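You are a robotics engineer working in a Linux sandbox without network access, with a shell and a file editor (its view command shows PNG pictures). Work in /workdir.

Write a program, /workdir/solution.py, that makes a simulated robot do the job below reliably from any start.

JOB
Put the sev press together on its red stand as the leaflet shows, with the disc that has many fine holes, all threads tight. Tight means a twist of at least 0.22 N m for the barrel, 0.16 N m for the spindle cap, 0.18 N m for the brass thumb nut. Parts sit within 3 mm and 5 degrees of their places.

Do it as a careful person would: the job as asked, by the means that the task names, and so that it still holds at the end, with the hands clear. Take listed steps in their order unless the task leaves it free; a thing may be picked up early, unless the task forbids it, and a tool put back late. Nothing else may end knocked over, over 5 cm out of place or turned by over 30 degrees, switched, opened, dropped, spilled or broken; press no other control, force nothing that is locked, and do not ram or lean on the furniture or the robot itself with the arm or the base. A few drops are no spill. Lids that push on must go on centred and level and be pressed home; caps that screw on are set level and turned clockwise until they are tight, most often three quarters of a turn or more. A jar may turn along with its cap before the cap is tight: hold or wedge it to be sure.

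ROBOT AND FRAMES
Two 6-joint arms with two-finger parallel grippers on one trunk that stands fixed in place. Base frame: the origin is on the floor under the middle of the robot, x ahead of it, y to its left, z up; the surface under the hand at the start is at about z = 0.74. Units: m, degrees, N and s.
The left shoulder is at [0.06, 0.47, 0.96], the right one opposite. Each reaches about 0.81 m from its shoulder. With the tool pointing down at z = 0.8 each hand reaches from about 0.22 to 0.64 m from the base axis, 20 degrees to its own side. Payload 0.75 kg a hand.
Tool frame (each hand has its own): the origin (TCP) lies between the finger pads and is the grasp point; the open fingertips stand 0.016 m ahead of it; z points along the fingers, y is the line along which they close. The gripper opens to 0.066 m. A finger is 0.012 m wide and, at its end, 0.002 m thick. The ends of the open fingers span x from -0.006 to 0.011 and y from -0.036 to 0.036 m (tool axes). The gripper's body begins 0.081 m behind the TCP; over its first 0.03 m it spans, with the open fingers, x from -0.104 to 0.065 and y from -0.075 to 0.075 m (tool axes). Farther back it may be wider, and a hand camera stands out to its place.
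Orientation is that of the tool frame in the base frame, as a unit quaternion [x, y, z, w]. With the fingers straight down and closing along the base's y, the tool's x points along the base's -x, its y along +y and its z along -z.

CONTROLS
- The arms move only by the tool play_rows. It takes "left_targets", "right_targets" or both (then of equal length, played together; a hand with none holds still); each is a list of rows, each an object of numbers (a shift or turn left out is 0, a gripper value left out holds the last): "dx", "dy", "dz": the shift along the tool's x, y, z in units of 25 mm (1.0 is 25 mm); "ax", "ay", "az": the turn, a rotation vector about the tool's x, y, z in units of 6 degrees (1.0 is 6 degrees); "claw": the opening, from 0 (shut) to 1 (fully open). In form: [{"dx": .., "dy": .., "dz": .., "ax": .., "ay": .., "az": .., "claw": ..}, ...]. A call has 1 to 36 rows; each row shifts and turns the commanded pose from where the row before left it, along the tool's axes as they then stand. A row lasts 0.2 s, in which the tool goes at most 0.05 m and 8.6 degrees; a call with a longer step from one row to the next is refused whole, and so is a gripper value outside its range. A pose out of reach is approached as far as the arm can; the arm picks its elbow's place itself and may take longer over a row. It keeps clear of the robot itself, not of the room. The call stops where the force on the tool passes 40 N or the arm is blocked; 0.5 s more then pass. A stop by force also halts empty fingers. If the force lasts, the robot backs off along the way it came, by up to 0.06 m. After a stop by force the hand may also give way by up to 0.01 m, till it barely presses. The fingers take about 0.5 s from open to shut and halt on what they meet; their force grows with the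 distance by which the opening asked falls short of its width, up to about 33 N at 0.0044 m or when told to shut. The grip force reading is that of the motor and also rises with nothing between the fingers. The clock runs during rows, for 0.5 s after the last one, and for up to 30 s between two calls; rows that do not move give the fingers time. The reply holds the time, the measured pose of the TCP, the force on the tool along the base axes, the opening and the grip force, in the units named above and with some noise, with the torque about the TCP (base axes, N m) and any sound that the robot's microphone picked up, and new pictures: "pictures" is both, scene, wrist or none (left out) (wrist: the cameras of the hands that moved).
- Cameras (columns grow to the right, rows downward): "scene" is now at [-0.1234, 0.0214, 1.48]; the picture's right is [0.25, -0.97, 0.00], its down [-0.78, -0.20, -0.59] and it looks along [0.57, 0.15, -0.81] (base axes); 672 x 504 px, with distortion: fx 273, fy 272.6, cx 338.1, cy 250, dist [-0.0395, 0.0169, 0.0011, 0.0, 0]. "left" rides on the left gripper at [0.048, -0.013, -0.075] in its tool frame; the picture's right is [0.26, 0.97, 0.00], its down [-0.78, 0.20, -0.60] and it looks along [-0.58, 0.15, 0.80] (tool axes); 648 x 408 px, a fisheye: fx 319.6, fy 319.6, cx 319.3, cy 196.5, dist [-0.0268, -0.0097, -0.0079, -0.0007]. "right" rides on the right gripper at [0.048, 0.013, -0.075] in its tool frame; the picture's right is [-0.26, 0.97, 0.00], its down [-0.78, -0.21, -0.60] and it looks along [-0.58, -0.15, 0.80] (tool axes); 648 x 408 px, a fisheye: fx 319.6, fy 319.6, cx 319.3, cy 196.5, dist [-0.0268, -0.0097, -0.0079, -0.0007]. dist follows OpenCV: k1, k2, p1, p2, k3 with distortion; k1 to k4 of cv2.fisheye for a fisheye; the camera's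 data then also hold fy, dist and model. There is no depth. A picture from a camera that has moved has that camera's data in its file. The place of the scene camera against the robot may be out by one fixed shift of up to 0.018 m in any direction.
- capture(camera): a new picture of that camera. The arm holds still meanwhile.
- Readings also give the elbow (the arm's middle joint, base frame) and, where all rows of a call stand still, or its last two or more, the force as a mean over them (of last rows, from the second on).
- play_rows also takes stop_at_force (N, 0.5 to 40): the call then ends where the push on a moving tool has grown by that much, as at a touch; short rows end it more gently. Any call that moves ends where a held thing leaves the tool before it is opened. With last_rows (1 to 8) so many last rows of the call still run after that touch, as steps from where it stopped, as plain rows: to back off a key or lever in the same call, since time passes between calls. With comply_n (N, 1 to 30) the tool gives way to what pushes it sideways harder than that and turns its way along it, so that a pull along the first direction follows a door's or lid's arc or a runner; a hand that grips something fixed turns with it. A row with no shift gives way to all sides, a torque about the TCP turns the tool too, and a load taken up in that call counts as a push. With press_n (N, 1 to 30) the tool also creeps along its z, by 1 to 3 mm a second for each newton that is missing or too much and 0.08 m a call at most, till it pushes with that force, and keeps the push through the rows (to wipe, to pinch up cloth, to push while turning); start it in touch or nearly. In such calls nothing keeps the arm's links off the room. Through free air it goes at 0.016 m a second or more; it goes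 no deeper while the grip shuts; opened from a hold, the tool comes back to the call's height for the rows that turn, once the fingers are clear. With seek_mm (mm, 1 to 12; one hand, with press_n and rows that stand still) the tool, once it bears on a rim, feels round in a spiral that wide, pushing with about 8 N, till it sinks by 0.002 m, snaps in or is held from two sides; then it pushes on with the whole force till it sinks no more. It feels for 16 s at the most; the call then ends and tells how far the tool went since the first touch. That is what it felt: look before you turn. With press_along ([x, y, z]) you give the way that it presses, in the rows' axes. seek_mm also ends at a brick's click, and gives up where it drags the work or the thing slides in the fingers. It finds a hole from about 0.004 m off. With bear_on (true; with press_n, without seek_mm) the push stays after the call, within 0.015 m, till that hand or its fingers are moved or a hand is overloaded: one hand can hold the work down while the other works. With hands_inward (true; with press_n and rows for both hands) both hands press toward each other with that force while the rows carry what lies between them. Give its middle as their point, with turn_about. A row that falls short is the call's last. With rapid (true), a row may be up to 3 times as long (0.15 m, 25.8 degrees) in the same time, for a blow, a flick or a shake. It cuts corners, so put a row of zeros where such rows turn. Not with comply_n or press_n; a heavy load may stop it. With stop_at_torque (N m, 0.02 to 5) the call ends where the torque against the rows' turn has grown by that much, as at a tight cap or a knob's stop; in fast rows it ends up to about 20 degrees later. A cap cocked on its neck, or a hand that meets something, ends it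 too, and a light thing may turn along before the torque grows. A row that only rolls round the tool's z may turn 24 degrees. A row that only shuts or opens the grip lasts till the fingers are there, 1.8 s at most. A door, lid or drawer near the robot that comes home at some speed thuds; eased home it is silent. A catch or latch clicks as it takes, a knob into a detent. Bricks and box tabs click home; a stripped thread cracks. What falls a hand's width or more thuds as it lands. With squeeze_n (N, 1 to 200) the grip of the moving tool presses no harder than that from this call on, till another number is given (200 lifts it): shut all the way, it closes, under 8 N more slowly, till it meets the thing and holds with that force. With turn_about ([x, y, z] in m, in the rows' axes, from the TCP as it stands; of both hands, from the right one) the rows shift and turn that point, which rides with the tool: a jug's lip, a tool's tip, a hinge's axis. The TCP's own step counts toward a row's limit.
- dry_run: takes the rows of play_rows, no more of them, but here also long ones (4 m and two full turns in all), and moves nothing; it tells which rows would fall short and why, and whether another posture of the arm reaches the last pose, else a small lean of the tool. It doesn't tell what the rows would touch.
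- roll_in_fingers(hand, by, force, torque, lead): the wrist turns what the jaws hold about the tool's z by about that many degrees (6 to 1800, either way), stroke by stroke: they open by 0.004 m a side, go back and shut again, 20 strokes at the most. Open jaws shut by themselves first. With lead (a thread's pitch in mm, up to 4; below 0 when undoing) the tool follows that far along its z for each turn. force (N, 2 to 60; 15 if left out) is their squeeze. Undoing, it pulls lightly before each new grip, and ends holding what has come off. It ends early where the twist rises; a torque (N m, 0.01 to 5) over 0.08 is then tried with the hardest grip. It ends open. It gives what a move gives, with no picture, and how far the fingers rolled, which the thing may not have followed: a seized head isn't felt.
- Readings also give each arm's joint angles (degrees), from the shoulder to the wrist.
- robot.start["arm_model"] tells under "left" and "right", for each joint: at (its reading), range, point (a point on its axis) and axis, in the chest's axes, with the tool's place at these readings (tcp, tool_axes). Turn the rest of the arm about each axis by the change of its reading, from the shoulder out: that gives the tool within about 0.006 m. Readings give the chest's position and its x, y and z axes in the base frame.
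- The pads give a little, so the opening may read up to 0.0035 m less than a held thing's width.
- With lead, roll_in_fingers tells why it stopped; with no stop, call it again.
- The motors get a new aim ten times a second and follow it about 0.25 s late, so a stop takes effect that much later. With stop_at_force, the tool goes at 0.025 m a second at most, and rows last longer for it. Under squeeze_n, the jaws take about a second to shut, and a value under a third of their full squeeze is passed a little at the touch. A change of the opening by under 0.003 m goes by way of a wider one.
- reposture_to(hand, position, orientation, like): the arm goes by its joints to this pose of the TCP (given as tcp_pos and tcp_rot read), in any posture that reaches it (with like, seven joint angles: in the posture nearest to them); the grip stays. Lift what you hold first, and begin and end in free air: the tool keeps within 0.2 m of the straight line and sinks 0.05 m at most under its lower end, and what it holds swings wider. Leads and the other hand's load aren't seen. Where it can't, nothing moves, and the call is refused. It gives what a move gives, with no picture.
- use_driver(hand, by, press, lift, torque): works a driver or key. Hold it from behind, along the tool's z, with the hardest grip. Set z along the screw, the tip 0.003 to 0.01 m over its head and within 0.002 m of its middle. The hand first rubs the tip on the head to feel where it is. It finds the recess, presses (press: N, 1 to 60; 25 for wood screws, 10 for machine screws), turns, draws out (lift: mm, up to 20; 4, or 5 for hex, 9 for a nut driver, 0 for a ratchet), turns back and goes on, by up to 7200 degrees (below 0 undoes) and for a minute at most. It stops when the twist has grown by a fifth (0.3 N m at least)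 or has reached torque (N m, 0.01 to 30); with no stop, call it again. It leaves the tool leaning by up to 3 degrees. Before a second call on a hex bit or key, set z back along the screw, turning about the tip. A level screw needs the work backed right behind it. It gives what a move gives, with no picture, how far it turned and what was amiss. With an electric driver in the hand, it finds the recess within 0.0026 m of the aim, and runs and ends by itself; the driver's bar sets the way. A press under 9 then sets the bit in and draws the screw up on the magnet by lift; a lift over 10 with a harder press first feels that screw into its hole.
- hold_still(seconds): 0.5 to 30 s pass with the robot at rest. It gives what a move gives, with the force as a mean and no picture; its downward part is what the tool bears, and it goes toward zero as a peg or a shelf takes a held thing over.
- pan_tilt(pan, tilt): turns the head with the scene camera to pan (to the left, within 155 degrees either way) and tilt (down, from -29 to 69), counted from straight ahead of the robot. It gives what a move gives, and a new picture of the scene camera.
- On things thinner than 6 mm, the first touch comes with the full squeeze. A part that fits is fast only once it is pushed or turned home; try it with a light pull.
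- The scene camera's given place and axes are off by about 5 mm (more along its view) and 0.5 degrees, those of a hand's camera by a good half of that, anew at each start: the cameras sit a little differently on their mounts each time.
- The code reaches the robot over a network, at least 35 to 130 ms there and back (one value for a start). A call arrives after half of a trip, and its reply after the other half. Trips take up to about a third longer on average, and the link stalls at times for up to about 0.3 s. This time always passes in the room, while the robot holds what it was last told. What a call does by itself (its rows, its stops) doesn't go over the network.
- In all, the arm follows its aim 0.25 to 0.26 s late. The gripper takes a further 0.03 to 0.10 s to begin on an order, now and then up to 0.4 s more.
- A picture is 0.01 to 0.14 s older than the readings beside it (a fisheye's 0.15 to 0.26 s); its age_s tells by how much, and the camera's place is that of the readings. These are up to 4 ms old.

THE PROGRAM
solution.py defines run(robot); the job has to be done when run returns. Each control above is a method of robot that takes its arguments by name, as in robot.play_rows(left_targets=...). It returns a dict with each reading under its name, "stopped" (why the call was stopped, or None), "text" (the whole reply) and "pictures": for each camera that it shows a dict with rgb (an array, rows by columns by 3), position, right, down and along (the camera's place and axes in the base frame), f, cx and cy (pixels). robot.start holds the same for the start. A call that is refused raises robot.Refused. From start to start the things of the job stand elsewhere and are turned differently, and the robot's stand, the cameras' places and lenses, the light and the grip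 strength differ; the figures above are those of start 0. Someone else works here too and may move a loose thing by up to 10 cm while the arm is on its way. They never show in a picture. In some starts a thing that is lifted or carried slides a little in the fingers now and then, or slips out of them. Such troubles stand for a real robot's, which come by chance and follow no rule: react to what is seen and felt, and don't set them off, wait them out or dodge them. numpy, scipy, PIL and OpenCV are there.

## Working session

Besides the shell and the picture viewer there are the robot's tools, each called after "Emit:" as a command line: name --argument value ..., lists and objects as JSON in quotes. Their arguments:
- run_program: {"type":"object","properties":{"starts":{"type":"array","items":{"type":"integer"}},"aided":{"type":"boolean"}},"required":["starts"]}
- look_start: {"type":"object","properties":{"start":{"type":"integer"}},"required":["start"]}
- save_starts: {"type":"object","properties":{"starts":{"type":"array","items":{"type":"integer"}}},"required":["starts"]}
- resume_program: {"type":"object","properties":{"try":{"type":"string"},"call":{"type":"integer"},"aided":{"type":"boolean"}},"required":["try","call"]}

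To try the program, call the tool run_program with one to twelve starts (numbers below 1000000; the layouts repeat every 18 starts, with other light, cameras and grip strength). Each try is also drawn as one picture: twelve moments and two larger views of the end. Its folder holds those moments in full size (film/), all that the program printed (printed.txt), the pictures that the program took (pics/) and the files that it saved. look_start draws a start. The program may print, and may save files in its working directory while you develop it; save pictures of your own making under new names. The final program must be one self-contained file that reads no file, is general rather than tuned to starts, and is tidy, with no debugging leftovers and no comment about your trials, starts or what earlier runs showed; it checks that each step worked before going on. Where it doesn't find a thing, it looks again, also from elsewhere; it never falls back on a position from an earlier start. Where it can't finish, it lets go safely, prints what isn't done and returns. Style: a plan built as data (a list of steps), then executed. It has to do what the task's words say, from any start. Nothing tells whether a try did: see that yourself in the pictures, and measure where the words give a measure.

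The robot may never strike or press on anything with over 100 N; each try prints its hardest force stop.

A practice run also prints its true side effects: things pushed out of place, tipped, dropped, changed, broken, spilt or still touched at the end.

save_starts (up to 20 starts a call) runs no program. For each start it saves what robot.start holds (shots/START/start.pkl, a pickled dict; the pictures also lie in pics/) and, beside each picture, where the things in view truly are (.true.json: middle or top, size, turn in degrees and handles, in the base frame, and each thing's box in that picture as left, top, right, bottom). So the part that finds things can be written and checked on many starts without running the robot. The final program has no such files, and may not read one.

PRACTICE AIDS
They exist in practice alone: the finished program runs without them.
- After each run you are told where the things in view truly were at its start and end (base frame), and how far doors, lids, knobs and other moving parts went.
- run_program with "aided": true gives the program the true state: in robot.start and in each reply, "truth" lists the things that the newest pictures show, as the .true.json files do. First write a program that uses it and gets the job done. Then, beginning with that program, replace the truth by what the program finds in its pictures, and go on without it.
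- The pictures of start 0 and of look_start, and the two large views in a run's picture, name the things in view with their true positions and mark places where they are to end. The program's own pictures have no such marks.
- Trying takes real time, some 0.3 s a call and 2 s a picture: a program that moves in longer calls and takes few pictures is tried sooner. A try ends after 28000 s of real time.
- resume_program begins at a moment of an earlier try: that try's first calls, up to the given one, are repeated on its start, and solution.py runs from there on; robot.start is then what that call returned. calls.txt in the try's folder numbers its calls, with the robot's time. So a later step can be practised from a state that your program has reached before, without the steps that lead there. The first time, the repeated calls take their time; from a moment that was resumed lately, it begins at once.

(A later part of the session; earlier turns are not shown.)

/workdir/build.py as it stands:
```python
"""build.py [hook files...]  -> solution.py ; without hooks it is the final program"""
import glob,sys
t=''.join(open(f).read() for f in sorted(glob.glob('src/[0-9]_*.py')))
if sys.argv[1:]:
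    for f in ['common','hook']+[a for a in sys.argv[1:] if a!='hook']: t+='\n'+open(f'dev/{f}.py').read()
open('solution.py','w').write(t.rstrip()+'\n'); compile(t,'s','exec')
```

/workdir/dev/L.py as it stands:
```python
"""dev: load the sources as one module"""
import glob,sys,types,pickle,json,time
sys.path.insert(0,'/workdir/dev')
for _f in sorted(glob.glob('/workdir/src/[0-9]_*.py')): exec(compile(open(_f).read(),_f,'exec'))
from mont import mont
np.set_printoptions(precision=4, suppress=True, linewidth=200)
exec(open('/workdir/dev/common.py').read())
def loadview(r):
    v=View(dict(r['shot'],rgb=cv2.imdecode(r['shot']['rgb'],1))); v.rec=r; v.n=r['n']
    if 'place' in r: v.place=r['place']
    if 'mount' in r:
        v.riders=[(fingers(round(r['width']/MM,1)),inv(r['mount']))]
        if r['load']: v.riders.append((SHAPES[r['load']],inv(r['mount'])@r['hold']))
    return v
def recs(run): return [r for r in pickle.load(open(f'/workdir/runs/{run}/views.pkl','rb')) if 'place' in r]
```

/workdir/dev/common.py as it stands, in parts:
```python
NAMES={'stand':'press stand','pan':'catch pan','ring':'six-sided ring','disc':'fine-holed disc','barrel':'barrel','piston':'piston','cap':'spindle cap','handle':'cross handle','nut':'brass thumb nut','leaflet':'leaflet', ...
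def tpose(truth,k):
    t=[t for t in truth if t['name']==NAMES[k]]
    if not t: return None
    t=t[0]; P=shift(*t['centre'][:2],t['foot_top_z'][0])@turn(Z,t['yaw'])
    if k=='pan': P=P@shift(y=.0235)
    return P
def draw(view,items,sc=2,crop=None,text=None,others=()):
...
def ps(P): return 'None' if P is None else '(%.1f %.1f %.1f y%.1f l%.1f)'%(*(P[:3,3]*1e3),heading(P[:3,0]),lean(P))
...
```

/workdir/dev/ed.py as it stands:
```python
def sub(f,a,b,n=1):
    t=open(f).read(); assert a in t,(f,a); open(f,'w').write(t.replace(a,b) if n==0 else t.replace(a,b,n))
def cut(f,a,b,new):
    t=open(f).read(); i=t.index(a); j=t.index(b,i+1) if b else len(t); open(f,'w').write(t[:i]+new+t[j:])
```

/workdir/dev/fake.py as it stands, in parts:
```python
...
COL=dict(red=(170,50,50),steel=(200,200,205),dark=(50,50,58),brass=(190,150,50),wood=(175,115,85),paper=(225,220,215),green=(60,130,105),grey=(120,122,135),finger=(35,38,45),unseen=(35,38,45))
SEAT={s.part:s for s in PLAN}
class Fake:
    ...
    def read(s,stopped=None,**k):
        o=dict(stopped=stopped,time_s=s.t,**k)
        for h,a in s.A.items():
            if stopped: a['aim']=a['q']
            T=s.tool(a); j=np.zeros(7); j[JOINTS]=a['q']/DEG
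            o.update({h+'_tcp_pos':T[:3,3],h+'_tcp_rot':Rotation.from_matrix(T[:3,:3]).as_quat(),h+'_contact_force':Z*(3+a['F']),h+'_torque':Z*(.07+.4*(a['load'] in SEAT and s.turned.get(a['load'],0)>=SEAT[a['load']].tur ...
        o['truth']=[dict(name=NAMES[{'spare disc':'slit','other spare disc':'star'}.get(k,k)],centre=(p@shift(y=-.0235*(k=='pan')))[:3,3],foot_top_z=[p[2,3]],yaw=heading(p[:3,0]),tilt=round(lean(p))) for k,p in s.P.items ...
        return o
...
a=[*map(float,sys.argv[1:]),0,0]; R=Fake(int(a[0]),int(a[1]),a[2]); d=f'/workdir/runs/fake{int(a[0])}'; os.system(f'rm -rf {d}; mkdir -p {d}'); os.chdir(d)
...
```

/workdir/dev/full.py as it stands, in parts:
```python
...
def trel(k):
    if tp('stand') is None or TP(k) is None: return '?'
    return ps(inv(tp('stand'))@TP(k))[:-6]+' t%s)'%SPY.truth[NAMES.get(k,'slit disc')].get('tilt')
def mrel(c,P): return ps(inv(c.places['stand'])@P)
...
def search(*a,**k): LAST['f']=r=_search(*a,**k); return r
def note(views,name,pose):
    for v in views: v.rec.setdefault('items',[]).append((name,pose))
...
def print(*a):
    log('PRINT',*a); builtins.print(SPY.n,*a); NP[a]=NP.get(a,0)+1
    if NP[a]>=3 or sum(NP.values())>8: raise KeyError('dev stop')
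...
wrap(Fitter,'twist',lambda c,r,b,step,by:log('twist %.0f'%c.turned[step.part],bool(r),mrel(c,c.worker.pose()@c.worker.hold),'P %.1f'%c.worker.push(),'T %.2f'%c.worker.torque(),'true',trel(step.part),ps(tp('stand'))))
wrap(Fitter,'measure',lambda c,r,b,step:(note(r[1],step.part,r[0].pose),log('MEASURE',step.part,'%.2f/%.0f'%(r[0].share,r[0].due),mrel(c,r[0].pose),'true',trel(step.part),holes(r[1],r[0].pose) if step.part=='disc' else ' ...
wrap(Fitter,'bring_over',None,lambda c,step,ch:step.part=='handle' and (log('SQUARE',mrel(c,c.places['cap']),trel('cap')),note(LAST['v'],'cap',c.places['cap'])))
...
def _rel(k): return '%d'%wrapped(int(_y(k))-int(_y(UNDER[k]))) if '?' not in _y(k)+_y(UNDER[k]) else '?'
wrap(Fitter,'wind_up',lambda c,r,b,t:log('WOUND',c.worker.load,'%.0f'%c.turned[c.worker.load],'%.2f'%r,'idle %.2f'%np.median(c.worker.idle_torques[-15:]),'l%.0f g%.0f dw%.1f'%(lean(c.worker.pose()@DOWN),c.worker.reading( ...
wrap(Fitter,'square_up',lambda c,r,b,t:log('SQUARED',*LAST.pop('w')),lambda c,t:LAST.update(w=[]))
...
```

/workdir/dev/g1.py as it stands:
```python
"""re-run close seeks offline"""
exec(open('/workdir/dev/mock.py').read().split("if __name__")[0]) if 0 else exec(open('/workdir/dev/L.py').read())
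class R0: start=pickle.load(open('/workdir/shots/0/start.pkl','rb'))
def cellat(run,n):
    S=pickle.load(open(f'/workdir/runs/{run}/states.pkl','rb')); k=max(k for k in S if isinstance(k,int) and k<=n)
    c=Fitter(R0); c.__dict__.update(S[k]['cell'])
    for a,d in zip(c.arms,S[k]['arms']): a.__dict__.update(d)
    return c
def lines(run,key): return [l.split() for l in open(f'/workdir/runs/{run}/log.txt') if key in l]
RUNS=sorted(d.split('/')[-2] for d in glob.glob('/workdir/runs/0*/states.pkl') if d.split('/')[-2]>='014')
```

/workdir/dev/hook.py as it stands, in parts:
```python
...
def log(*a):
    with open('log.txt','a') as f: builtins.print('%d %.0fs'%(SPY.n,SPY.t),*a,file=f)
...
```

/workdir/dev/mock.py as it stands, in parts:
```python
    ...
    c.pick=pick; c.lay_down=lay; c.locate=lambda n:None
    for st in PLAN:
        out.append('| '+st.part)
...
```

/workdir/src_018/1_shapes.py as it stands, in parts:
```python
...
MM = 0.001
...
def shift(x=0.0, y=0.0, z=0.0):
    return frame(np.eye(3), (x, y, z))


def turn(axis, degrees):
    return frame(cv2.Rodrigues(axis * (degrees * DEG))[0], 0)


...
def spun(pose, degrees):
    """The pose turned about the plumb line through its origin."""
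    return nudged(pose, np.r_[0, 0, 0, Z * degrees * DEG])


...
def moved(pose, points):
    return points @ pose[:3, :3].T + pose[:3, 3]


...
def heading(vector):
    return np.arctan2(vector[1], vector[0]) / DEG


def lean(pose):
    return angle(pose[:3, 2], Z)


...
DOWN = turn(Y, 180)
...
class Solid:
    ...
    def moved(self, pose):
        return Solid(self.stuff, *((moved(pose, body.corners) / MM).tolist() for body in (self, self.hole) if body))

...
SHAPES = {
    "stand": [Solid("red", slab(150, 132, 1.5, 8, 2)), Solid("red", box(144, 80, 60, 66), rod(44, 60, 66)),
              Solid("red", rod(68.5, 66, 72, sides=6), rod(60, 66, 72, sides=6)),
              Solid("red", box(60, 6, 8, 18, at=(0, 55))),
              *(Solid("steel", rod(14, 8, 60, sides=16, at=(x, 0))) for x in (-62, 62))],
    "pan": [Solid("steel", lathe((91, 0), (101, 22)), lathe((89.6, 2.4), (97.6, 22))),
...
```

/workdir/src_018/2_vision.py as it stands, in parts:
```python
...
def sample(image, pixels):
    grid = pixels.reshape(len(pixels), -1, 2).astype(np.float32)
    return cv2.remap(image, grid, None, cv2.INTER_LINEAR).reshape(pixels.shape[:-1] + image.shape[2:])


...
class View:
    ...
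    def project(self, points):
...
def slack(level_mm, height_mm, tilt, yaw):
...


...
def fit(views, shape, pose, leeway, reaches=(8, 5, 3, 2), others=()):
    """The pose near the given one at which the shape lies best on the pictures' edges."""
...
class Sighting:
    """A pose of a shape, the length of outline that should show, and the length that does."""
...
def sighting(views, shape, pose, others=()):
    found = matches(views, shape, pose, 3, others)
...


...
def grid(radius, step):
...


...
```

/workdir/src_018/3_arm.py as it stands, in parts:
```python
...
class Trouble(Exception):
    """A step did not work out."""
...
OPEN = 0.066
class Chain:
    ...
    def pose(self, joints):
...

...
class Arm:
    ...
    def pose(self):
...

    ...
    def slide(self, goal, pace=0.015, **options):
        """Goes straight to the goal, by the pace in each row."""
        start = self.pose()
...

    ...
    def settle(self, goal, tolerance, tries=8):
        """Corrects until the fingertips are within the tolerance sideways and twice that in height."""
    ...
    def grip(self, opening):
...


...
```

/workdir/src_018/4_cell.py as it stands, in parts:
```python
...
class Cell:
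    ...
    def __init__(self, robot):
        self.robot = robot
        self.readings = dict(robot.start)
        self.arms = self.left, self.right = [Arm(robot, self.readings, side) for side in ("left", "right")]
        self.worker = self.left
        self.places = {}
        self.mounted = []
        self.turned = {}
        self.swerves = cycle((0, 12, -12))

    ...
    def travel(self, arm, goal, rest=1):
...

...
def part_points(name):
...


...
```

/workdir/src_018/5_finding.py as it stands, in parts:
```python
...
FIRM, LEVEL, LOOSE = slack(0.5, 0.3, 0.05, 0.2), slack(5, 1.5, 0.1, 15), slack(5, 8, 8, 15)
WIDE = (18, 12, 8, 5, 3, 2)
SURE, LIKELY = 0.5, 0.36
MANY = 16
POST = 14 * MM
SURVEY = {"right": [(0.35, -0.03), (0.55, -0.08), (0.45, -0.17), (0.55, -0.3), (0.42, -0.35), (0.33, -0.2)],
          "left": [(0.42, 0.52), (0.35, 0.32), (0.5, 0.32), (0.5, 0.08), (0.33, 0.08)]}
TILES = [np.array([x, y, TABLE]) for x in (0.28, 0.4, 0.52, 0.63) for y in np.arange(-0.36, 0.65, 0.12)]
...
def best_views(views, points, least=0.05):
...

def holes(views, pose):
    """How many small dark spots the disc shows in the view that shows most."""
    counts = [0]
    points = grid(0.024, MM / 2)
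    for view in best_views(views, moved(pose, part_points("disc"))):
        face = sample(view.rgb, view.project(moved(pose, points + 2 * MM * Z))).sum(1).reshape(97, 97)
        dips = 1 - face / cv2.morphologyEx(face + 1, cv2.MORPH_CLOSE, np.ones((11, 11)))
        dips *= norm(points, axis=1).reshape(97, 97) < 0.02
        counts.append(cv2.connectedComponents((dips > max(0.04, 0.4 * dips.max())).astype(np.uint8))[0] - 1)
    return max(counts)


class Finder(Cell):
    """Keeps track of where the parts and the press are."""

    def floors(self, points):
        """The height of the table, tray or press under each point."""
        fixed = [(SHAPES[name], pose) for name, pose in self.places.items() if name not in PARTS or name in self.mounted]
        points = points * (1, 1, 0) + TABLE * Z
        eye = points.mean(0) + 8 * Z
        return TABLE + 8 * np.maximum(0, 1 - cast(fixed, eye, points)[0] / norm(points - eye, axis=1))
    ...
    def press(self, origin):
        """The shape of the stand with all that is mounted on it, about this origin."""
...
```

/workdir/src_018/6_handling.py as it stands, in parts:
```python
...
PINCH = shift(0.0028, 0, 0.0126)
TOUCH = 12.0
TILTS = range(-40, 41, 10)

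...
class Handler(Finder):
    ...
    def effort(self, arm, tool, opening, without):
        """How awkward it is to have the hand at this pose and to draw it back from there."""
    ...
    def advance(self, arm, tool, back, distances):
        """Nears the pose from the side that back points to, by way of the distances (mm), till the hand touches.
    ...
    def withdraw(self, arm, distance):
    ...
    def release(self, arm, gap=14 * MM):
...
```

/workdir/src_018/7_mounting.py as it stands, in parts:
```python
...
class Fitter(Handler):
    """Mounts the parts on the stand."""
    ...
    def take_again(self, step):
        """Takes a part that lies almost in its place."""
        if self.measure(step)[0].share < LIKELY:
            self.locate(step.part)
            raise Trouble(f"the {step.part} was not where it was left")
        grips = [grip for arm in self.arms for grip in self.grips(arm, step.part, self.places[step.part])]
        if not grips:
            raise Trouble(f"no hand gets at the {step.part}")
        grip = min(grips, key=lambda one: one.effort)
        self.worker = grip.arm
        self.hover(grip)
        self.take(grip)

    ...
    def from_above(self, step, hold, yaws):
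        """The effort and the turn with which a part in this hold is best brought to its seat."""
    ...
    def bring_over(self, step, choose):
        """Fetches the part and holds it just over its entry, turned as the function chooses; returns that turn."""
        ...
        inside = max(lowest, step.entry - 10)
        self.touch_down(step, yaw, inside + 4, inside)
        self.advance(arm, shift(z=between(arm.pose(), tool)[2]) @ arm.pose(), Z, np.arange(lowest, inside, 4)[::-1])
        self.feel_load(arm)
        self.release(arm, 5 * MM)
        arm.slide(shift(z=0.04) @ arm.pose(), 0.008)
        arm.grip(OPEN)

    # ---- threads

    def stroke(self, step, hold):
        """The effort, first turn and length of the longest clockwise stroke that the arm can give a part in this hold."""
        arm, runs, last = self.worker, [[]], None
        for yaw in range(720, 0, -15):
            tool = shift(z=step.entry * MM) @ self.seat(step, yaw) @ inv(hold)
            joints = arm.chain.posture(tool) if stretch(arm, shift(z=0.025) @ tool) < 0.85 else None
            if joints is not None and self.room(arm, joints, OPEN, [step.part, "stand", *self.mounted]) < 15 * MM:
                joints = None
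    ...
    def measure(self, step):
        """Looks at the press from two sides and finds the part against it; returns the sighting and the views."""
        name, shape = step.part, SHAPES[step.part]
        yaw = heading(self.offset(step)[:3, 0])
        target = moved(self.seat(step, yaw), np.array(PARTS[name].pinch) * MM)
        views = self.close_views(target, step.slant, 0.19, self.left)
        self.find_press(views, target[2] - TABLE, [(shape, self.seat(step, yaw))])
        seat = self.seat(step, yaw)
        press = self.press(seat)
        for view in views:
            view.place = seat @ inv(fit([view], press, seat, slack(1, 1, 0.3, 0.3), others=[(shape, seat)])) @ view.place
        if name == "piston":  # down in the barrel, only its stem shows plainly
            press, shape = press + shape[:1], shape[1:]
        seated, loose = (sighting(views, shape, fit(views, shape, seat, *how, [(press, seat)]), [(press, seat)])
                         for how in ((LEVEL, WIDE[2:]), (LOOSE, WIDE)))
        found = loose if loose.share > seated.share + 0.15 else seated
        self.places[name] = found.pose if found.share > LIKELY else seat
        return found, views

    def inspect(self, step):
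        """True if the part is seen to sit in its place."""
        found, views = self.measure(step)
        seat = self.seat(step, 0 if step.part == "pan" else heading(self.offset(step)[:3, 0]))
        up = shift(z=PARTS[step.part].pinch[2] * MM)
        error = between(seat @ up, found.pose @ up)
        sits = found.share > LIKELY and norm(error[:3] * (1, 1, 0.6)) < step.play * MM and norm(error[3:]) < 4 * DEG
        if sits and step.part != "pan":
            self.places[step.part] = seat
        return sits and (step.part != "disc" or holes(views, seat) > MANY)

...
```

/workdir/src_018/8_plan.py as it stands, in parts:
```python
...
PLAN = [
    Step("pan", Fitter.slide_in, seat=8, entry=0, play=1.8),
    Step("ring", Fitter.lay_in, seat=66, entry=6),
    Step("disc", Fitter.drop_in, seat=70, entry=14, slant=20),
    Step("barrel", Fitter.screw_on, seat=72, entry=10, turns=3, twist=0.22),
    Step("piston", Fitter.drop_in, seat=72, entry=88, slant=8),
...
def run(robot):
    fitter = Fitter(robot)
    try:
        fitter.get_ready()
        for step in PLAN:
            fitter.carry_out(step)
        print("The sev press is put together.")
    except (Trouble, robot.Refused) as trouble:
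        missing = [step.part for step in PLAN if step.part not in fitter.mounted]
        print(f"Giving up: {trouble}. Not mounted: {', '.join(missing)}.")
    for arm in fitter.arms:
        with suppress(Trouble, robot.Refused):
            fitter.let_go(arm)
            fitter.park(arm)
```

```bash
cd /workdir && export OPENBLAS_NUM_THREADS=1 && sed -i "s/^f='\(.*\)'/f='src\/\1.py'/" /tmp/e.py && cat >> /tmp/e.py <<'E'
f='src/7_mounting.py'
cut(f,'        seated, loose = (sighting','        found = loose if','''        others, yaws = [(press, seat)], range(-24, 25, 4) if name == "handle" else [0]
        seated = search(views, shape, [spun(seat, yaw) for yaw in yaws], 0, MM, LEVEL, others=others)
        loose = sighting(views, shape, fit(views, shape, seat, LOOSE, WIDE, others), others)
''')
sub('src/4_cell.py','self.turned = {}\n','self.turned = {}  # the parts that are fast on the press, with the degrees that they have been turned\n')
E
python3 /tmp/e.py && sed -i "s/'idle %.2f'%np.median(c.worker.idle_torques\[-15:\]),//" dev/full.py && python3 build.py full && cat > /tmp/b.py <<'E'
exec(open('/workdir/dev/g1.py').read())
run='018_start39'; R=recs(run); c=cellat(run,180); step=PLAN[2]
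ims=[]
for l in lines(run,'seek disc 2 1')[1:]:
    n=int(l[0]); rs=[r for r in R if n-3<=r['n']<=n][-2:]; views=[loadview(r) for r in rs]
    seat=c.seat(step); press=c.press(seat)
    for view in views: view.place = seat @ inv(fit([view], press, seat, slack(1, 1, 0.3, 0.3))) @ view.place
    t=time.time()
    poses = [seat @ shift(z=z * MM) @ turn(Z, yaw) @ turn(X, tip) for yaw in range(0, 360, 20) for tip,z in ((0,12),(15,6), (25,5), (35,4))]
    f=search(views, SHAPES["disc"], poses, 12 * MM, 1.5 * MM, LOOSE,8, others=[(press, seat)])
    T=rs[0]['truth']; d=[t for t in T if t['name']==NAMES['disc']][0]
    print(n,'%.2f/%.0f'%(f.share,f.due),ps(inv(c.places['stand'])@f.pose),holes(views,f.pose),'true',(moved(inv(tpose(T,'stand')),np.array(d['centre']))*1e3).round(1),d['tilt'],'%.1fs'%(time.time()-t))
    ims.append(np.vstack([draw(v,[(SHAPES['disc'],f.pose)],2,(230,230),str(n),[(press,seat)]) for v in views]))
cv2.imwrite('/tmp/s.png',np.hstack(ims[:6]))
E
python3 /tmp/b.py
```

```text
188 0.62/17 (-0.4 3.2 76.9 y0.7 l13.8) 6 true [ 1.1 -4.3 79. ] 33 0.9s
192 0.64/41 (1.6 -6.1 76.5 y-147.5 l27.5) 37 true [ 1.1 -4.3 79. ] 33 1.0s
220 0.58/39 (-1.2 1.7 80.5 y-137.0 l2.9) 43 true [ 1.1 -4.3 79. ] 33 1.0s
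243 0.51/35 (-1.8 2.0 80.7 y-37.6 l2.5) 40 true [ 1.1 -5.7 79. ] 32 1.0s
258 0.56/46 (-0.9 2.1 80.9 y-40.0 l2.8) 39 true [ 1.1 -5.7 79. ] 32 1.0s
284 0.62/43 (-0.8 2.0 80.4 y123.4 l3.4) 41 true [ 1.9 -3.6 79. ] 27 1.0s
296 0.55/35 (-1.4 2.1 80.4 y58.0 l4.2) 45 true [ 1.9 -3.6 79. ] 27 1.0s
```

View /tmp/s.png

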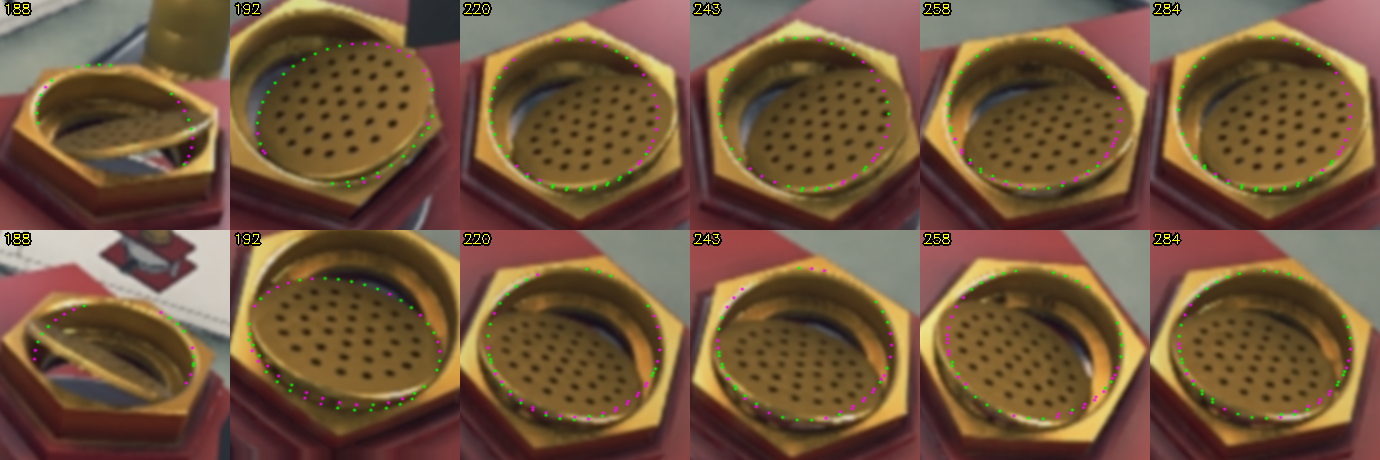

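```bash
cd /workdir && export OPENBLAS_NUM_THREADS=1 && cat > /tmp/e.py <<'E'
exec(open('/workdir/dev/ed.py').read())
f='src/5_finding.py'
cut(f,'def holes(views, pose):','class Finder','''def spots(view, pose):
    """Where, on a disc at this pose, the view shows small dark spots."""
    points = grid(0.024, MM / 2)
    face = sample(view.rgb, view.project(moved(pose, points + 2 * MM * Z))).sum(1).reshape(97, 97)
    dips = 1 - face / cv2.morphologyEx(face + 1, cv2.MORPH_CLOSE, np.ones((11, 11)))
    dips *= norm(points, axis=1).reshape(97, 97) < 0.02
    centres = cv2.connectedComponentsWithStats((dips > max(0.04, 0.4 * dips.max())).astype(np.uint8))[3]
    return (centres[1:, ::-1] - 48) * MM / 2


def holes(views, pose):
    """How many holes the disc shows in the view that shows most."""
    return max((len(spots(view, pose)) for view in best_views(views, moved(pose, part_points("disc")))), default=0)


''')
E
python3 /tmp/e.py && sed -i 's/def spots(view/def dots(view/; s/len(spots(view/len(dots(view/; s/small dark spots/small dark dots/' src/5_finding.py && python3 build.py full && cat > /tmp/b.py <<'E'
exec(open('/workdir/dev/g1.py').read())
step=PLAN[2]
for run in RUNS:
  L=lines(run,'seek disc 2 1')[2:] if run=='018_start39' else lines(run,'MEASURE disc')
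  if L: R=recs(run)
  for l in L:
    n=int(l[0]); c=cellat(run,n); rs=[r for r in R if n-3<=r['n']<=n][-2:]; views=[loadview(r) for r in rs]
    seat=c.seat(step); press=c.press(seat)
    for view in views: view.place = seat @ inv(fit([view], press, seat, slack(1, 1, 0.3, 0.3))) @ view.place
    print(run,n,*['%d%s'%(len(d),(d.mean(0)*1e3).round(1)) for z in ((0,.008) if '39' in run else (0,)) for v in views for d in [dots(v,shift(z=z)@seat)]],*l[-5:-3])
E
python3 /tmp/b.py
```

```text
016_start38 177 37[-0.1  0.5] 23[-0.3  1.1] 1.0 70.0
016_start41 188 36[ 0.8 -0.9] 29[ 0.2 -1.5] 0.0 70.0
016_start42 231 31[ 1.2 -1.7] 35[-0.9 -0.1] 0.0 70.0
017_start41 212 36[ 0.6 -0.7] 25[-0.5 -3.1] 0.0 70.0
017_start42 178 34[ 1.  -0.1] 33[-1.  -0.4] 0.9 70.0
017_start43 259 35[ 1.2 -0.7] 32[ 0.6 -0.4] -0.1 70.0
017_start50 210 36[0.3 0.5] 36[-0.3  0.3] 0.0 70.0
017_start51 180 37[-0.6  0. ] 33[0.8 1.8] 0.6 70.0
017_start52 222 33[2.2 0.6] 36[-0.5  0.1] 0.0 70.0
018_start38 221 37[-0.2  0.5] 28[-1.5  0. ] -0.0 70.0
018_start39 192 33[ 2.8 -1.4] 38[-0.1 -1. ] 37[ 0.7 -2.3] 38[ 1.4 -4.2] (1.1 -4.3
018_start39 220 34[ 2.6 -0.7] 40[-0.4 -1.8] 41[ 1.5 -2. ] 38[ 1.4 -4.2] (1.1 -4.3
018_start39 243 33[ 2.  -1.3] 39[-0.3 -0.8] 41[ 1.5 -2. ] 37[ 1.3 -4.5] (1.1 -5.7
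018_start39 258 35[ 2.  -0.5] 37[-1.1 -1.5] 40[ 1.  -3.1] 40[ 0.  -3.4] (1.1 -5.7
018_start39 284 36[1.8 0.6] 39[-0.9  0.4] 39[ 1.9 -2.3] 39[ 1.1 -2.5] (1.9 -3.6
018_start39 296 33[2.7 0.4] 39[-0.2  0.9] 39[ 1.  -1.7] 39[ 0.8 -2.9] (1.9 -3.6
018_start40 285 36[ 0.7 -1.3] 36[ 1.3 -0.7] -1.0 70.0
018_start47 323 31[ 2.  -1.4] 35[ 1.3 -1. ] -1.0 70.0
018_start48 192 37[-0.  -0.1] 29[-0.3 -0.3] 0.9 70.0
018_start52 216 34[1.3 1.1] 33[-0.5  0.3] 0.5 70.0
```

```bash
cd /workdir && export OPENBLAS_NUM_THREADS=1 && cat > /tmp/e.py <<'E'
exec(open('/workdir/dev/ed.py').read())
f='src/5_finding.py'
cut(f,'def dots(view, pose):','class Finder','''def dots(view, pose):
    """A map of the small dark dots that the view shows on a disc at this pose."""
    face = sample(view.rgb, view.project(moved(pose, DISC_FACE + 2 * MM * Z))).sum(2)
    dips = (1 - face / cv2.morphologyEx(face + 1, cv2.MORPH_CLOSE, np.ones((11, 11)))) * (norm(DISC_FACE, axis=2) < 0.02)
    return (dips > max(0.04, 0.4 * dips.max())).astype(np.uint8)


def holes(views, pose):
    """How many holes the disc shows in the view that shows most."""
    useful = best_views(views, moved(pose, part_points("disc")))
    return max((cv2.connectedComponents(dots(view, pose))[0] - 1 for view in useful), default=0)


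def plane_of_holes(views, seat):
    """The pose, flat or aslant in this seat, at which two views agree best on where the disc's holes are."""
    def agreement(pose):
        one, other = (cv2.GaussianBlur(255 * dots(view, pose), (0, 0), 1) for view in (views[0], views[-1]))
        return cv2.matchTemplate(one, other[3:-3, 3:-3], cv2.TM_CCOEFF_NORMED).max()

    aslant = [seat @ shift(z=rise * MM) @ turn(Z, yaw) @ turn(X, tip)
              for yaw, tip, rise in product(range(0, 360, 15), (14, 21, 28, 35), (5, 8))]
    return max([seat, *aslant], key=agreement)


''')
sub(f,'POST = 14 * MM\n','POST = 14 * MM\nDISC_FACE = grid(0.024, MM / 2).reshape(97, 97, 3)\n')
E
python3 /tmp/e.py && python3 build.py full && sed -i '$d' /tmp/b.py && cat >> /tmp/b.py <<'E'
    def ag(pose):
        one, other = (cv2.GaussianBlur(255 * dots(view, pose), (0, 0), 1) for view in (views[0], views[-1]))
        return cv2.matchTemplate(one, other[3:-3, 3:-3], cv2.TM_CCOEFF_NORMED).max()
    t=time.time(); p=plane_of_holes(views,seat); t=time.time()-t
    print(run,n,ps(inv(seat)@p),'%.2f seat %.2f rival %.2f'%(ag(p),ag(seat),max(ag(seat @ shift(z=rise * MM) @ turn(Z, yaw) @ turn(X, tip)) for yaw, tip, rise in product(range(0, 360, 15), (14, 21, 28, 35), (5, 8)))),'%.1fs'%t)
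E
python3 /tmp/b.py
```

```text
016_start38 177 (0.0 0.0 0.0 y-0.0 l0.0) 0.57 seat 0.57 rival 0.39 0.6s
016_start41 188 (-0.0 0.0 0.0 y0.0 l0.0) 0.69 seat 0.69 rival 0.57 0.7s
016_start42 231 (0.0 -0.0 0.0 y0.0 l0.0) 0.79 seat 0.79 rival 0.65 0.6s
017_start41 212 (0.0 -0.0 0.0 y-0.0 l0.0) 0.65 seat 0.65 rival 0.62 0.6s
017_start42 178 (-0.0 0.0 0.0 y-0.0 l0.0) 0.83 seat 0.83 rival 0.61 0.7s
017_start43 259 (0.0 0.0 -0.0 y0.0 l0.0) 0.64 seat 0.64 rival 0.50 0.6s
017_start50 210 (0.0 -0.0 0.0 y-0.0 l0.0) 0.85 seat 0.85 rival 0.61 0.6s
017_start51 180 (-0.0 -0.0 0.0 y-0.0 l0.0) 0.74 seat 0.74 rival 0.59 0.6s
017_start52 222 (0.0 0.0 0.0 y0.0 l0.0) 0.62 seat 0.62 rival 0.48 0.6s
018_start38 221 (0.0 0.0 0.0 y-0.0 l0.0) 0.63 seat 0.63 rival 0.50 0.7s
018_start39 192 (0.0 0.0 5.0 y-165.0 l35.0) 0.89 seat 0.23 rival 0.89 0.6s
018_start39 220 (-0.0 0.0 5.0 y-165.0 l35.0) 0.89 seat 0.38 rival 0.89 0.6s
018_start39 243 (-0.0 0.0 5.0 y-165.0 l35.0) 0.82 seat 0.26 rival 0.82 0.6s
018_start39 258 (-0.0 0.0 5.0 y-165.0 l35.0) 0.81 seat 0.33 rival 0.81 0.6s
018_start39 284 (-0.0 0.0 5.0 y-165.0 l28.0) 0.87 seat 0.31 rival 0.87 0.5s
018_start39 296 (-0.0 0.0 5.0 y-165.0 l28.0) 0.90 seat 0.22 rival 0.90 0.6s
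018_start40 285 (0.0 0.0 0.0 y-0.0 l0.0) 0.87 seat 0.87 rival 0.61 0.6s
018_start47 323 (0.0 0.0 0.0 y0.0 l0.0) 0.76 seat 0.76 rival 0.72 0.6s
018_start48 192 (-0.0 0.0 0.0 y0.0 l0.0) 0.51 seat 0.51 rival 0.44 0.5s
018_start52 216 (0.0 0.0 0.0 y0.0 l0.0) 0.61 seat 0.61 rival 0.49 0.6s
```

```bash
cd /workdir && export OPENBLAS_NUM_THREADS=1 && cat > /tmp/e.py <<'E'
exec(open('/workdir/dev/ed.py').read())
f='src/5_finding.py'
sub(f,'cv2.TM_CCOEFF_NORMED).max()\n','cv2.TM_CCOEFF_NORMED).max() + 0.15 * (pose is seat)\n')
sub(f,'max([seat, *aslant]','max([seat, shift(z=12 * MM) @ seat, *aslant]')
sub(f,'The pose, flat or aslant in this seat, at','The pose, in this seat or over it, at')
f='src/7_mounting.py'
sub(f,'''        self.places[name] = found.pose if found.share > LIKELY else seat
        return found, views''','''        if name == "disc":  # brass in brass, it shows better by its holes than by its edge
            plane = plane_of_holes(views, seat)
            found = Sighting(plane, MANY / LIKELY, holes(views, plane))
        self.places[name] = found.pose if found.share > LIKELY else seat
        return found''')
sub(f,'; returns the sighting and the views."""','."""')
sub(f,'self.measure(step)[0]','self.measure(step)',0)
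sub(f,'found, views = self.measure(step)','found = self.measure(step)')
sub(f,'return sits and (step.part != "disc" or holes(views, seat) > MANY)','return sits')
sub(f,'''    # ---- threads
''','''    def drop_flat(self, step):
        """Drops the disc in; if it is wedged aslant in the ring, presses its high edge down with the fingertips."""
        arm, offset = self.worker, self.offset(step)
        if norm(offset[:3, 3]) > 0.01 or lean(offset) < 10:
            self.drop_in(step)
            return
        edge = moved(self.places[step.part], 0.023 * Y)
        tools = [shift(*edge) @ turn(Z, heading(offset[:3, 0]) + heading(self.seat(step)[:3, 0]) + yaw)
                 @ turn(Y, tilt) @ DOWN @ inv(TIP) for yaw, tilt in product(range(0, 360, 30), TILTS)]
        tool = min(tools, key=lambda one: self.effort(arm, shift(z=0.01) @ one, MM, step.part))
        self.travel(arm, shift(z=0.04) @ tool)
        arm.grip(0)
        arm.settle(shift(z=0.01) @ tool, 0.6 * MM)
        self.advance(arm, tool, Z, range(6, -int(0.4 * lean(offset)), -2))
        arm.slide(shift(z=0.04) @ arm.pose())
        arm.grip(OPEN)

    # ---- threads
''')
sub(f,'turn(Z, heading(offset[:3, 0]) + heading(self.seat(step)[:3, 0]) + yaw)\n                 @ turn(Y, tilt) @ DOWN @ inv(TIP) for yaw, tilt in','turn(Z, yaw) @ turn(Y, tilt) @ DOWN @ inv(TIP)\n                 for yaw, tilt in')
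sub('src/6_handling.py','TOUCH = 12.0\n','TIP = shift(0.004, 0, 0.0156)\nTOUCH = 12.0\n')
f='dev/full.py'
sub(f,"(note(r[1],step.part,r[0].pose),log('MEASURE',step.part,'%.2f/%.0f'%(r[0].share,r[0].due),mrel(c,r[0].pose),'true',trel(step.part),holes(r[1],r[0].pose) if step.part=='disc' else ''))","(note(LAST['v'],step.part,r.pose),log('MEASURE',step.part,'%.2f/%.0f'%(r.share,r.due),mrel(c,r.pose),'true',trel(step.part)))")
sub('dev/fake.py','SEAT={s.part:s for s in PLAN}','SEAT={s.part:s for s in PLAN[:8]}')
E
python3 /tmp/e.py; cat > dev/wedge.py <<'E'
PLAN[:]=PLAN[1:3]
_di=Fitter.drop_in; WED=[0]
def drop_in(s,step):
    WED[0]+=1
    if WED[0]>1: return _di(s,step)
    yaw=s.bring_over(step, lambda hold: s.from_above(step, hold, range(0, 360, 20))); a=s.worker
    rng=np.random.default_rng(int(abs(s.places['stand'][0,3])*1e7))
    off=turn(Z,rng.uniform(0,360))[:3,0]*rng.uniform(7,11)*MM
    a.slide(shift(*off)@shift(z=.02)@a.pose(),rest=2); s.release(a); s.withdraw(a,.05)
    raise Trouble('test drop')
Fitter.drop_in=drop_in
E
python3 build.py full && (timeout 560 python3 dev/fake.py 5 > /tmp/f5.txt 2>&1 &  timeout 560 python3 dev/mock.py 2 3 4 11 12 2>&1 | cut -c1-300; wait); cat /tmp/f5.txt
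```

```text
Traceback (most recent call last):
  File "/workdir/dev/mock.py", line 27, in <module>
    c.fetch(st.part,lambda h:f(h)[0]); r=f(c.worker.hold); out.append('=%.1f'%r[0]+(' %.0f'%r[2] if st.twist else ' w%.0f,%.0f'%(r[1][0][0,3]*1e3,heading(r[1][0][:3,0])) if st.part=='pan' else ''))
                                         ~^^^^^^^^^^^^^^^
  File "/workdir/dev/mock.py", line 25, in <lambda>
    f={'pan':lambda h:c.way_in(st,h),'ring':lambda h:c.from_above(st,h,range(0,360,60)),'handle':lambda h:c.from_above(st,h,range(0,360,90))}.get(st.part,(lambda h:c.stroke(st,h)) if st.twist else (lambda h:c.from_above(st,h,range(0,360,20))))
                      ~~~~~~~~^^^^^^
  File "/workdir/src/7_mounting.py", line 32, in way_in
    offers.append((cost + max(self.effort(arm, pose @ inv(hold), 0.02, "pan") for pose in poses), way))
                          ~~~^^^^^^^^^^^^^^^^^^^^^^^^^^^^^^^^^^^^^^^^^^^^^^^^^^^^^^^^^^^^^^^^^^^
  File "/workdir/src/7_mounting.py", line 32, in <genexpr>
    offers.append((cost + max(self.effort(arm, pose @ inv(hold), 0.02, "pan") for pose in poses), way))
                              ~~~~~~~~~~~^^^^^^^^^^^^^^^^^^^^^^^^^^^^^^^^^^^^
  File "/workdir/src/6_handling.py", line 73, in effort
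    beside_press = self.distance(moved(tool, PALM_POINTS), self.mounted, 0.03)
  File "/workdir/src/4_cell.py", line 53, in distance
    local = moved(inv(self.places[name]), points)
                      ~~~~~~~~~~~^^^^^^
KeyError: 'pan'
687 The sev press is put together.
fake 5.0 cpu 253 
```

```bash
cd /workdir && export OPENBLAS_NUM_THREADS=1 && sed -i 's/Step("disc", Fitter.drop_in/Step("disc", Fitter.drop_flat/; s/missing = \[step.part for step in PLAN if step.part not in fitter.mounted\]/missing = dict.fromkeys(step.part for step in PLAN if step.part not in fitter.mounted)/' src/8_plan.py && sed -i 's/for st in PLAN:/for st in PLAN[:8]:/' dev/mock.py && (timeout 280 python3 dev/mock.py 2 3 4 2>&1 | cut -c1-300 & timeout 280 python3 dev/mock.py 11 12 2>&1 | cut -c1-300; wait); python3 build.py full wedge
```

```text
11 34s  | pan L0/.0 =1.7 w0,0 | ring L-10/.1 =.2 | disc L-10/.1 =.2 | barrel R-30/.4 >(.33,.13,l0) L-20/.2 =3.3 135 | piston R-30/.5 >(.33,.13,l0) L-20/.2 =.3 | cap R-30/.6 >(.33,.13,l0) L-20/.3 =3.8 120 | handle R-20/.4 >(.33,.10,l0) L20/.2 =.8 | nut L-30/.5 =4.3 105
12 34s  | pan L0/.0 =1.7 w0,0 | ring L-10/.1 =.1 | disc L-10/.1 =.1 | barrel R-10/.0 >(.27,-.02,l0) L0/.0 =1.5 300 | piston R0/.0 >(.27,-.02,l0) L-10/.0 =.2 | cap R0/.0 >(.27,-.02,l0) L0/.0 =1.5 300 | handle R0/.0 >(.27,-.02,l0) L-10/.1 =.7 | nut L-20/.7 =3.8 120
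2 29s noleaf | pan L0/.2 =1.5 w0,0 | ring L-10/.1 =.1 | disc L-10/.0 =.1 | barrel R-20/.3 >(.39,.04,l0) L-10/.0 =2.7 165 | piston R-30/.6 >(.39,.04,l0) L-20/.2 =.2 | cap R-20/.2 >(.39,.04,l0) L-20/.2 =3.2 142 | handle R-20/.3 >(.39,.03,l0) L-20/.4 =.4 | nut R-20/.2 >(.39,.03,l0) L-20/.2 =4.3 105
3 32s noleaf | pan L0/.3 =1.5 w0,0 | ring L-10/.1 =.2 | disc L-10/.1 =.2 | barrel R-20/.2 >(.32,.09,l0) L-20/.2 =3.2 142 | piston R-20/.2 >(.32,.09,l0) L-20/.2 =.2 | cap R-20/.4 >(.32,.09,l0) L-20/.2 =3.3 135 | handle R-20/.4 >(.32,.09,l0) L-20/.4 =.4 | nut L-30/.5 =4.3 105
4 28s  | pan L0/.0 >(.34,.03,l0) R-20/.2 =2.3 w35,0 | ring L-30/1.0 =.5 | disc L-10/.1 =.4 | barrel L-20/.2 =3.8 120 | piston R-20/.2 >(.32,.06,l0) L-20/.2 =.3 | cap R-10/.1 >(.32,.03,l0) L-20/.2 =4.3 105 | handle L-40/1.1 =.9 | nut R-10/.1 >(.32,.03,l0) L-30/.5 =5.0 90
```

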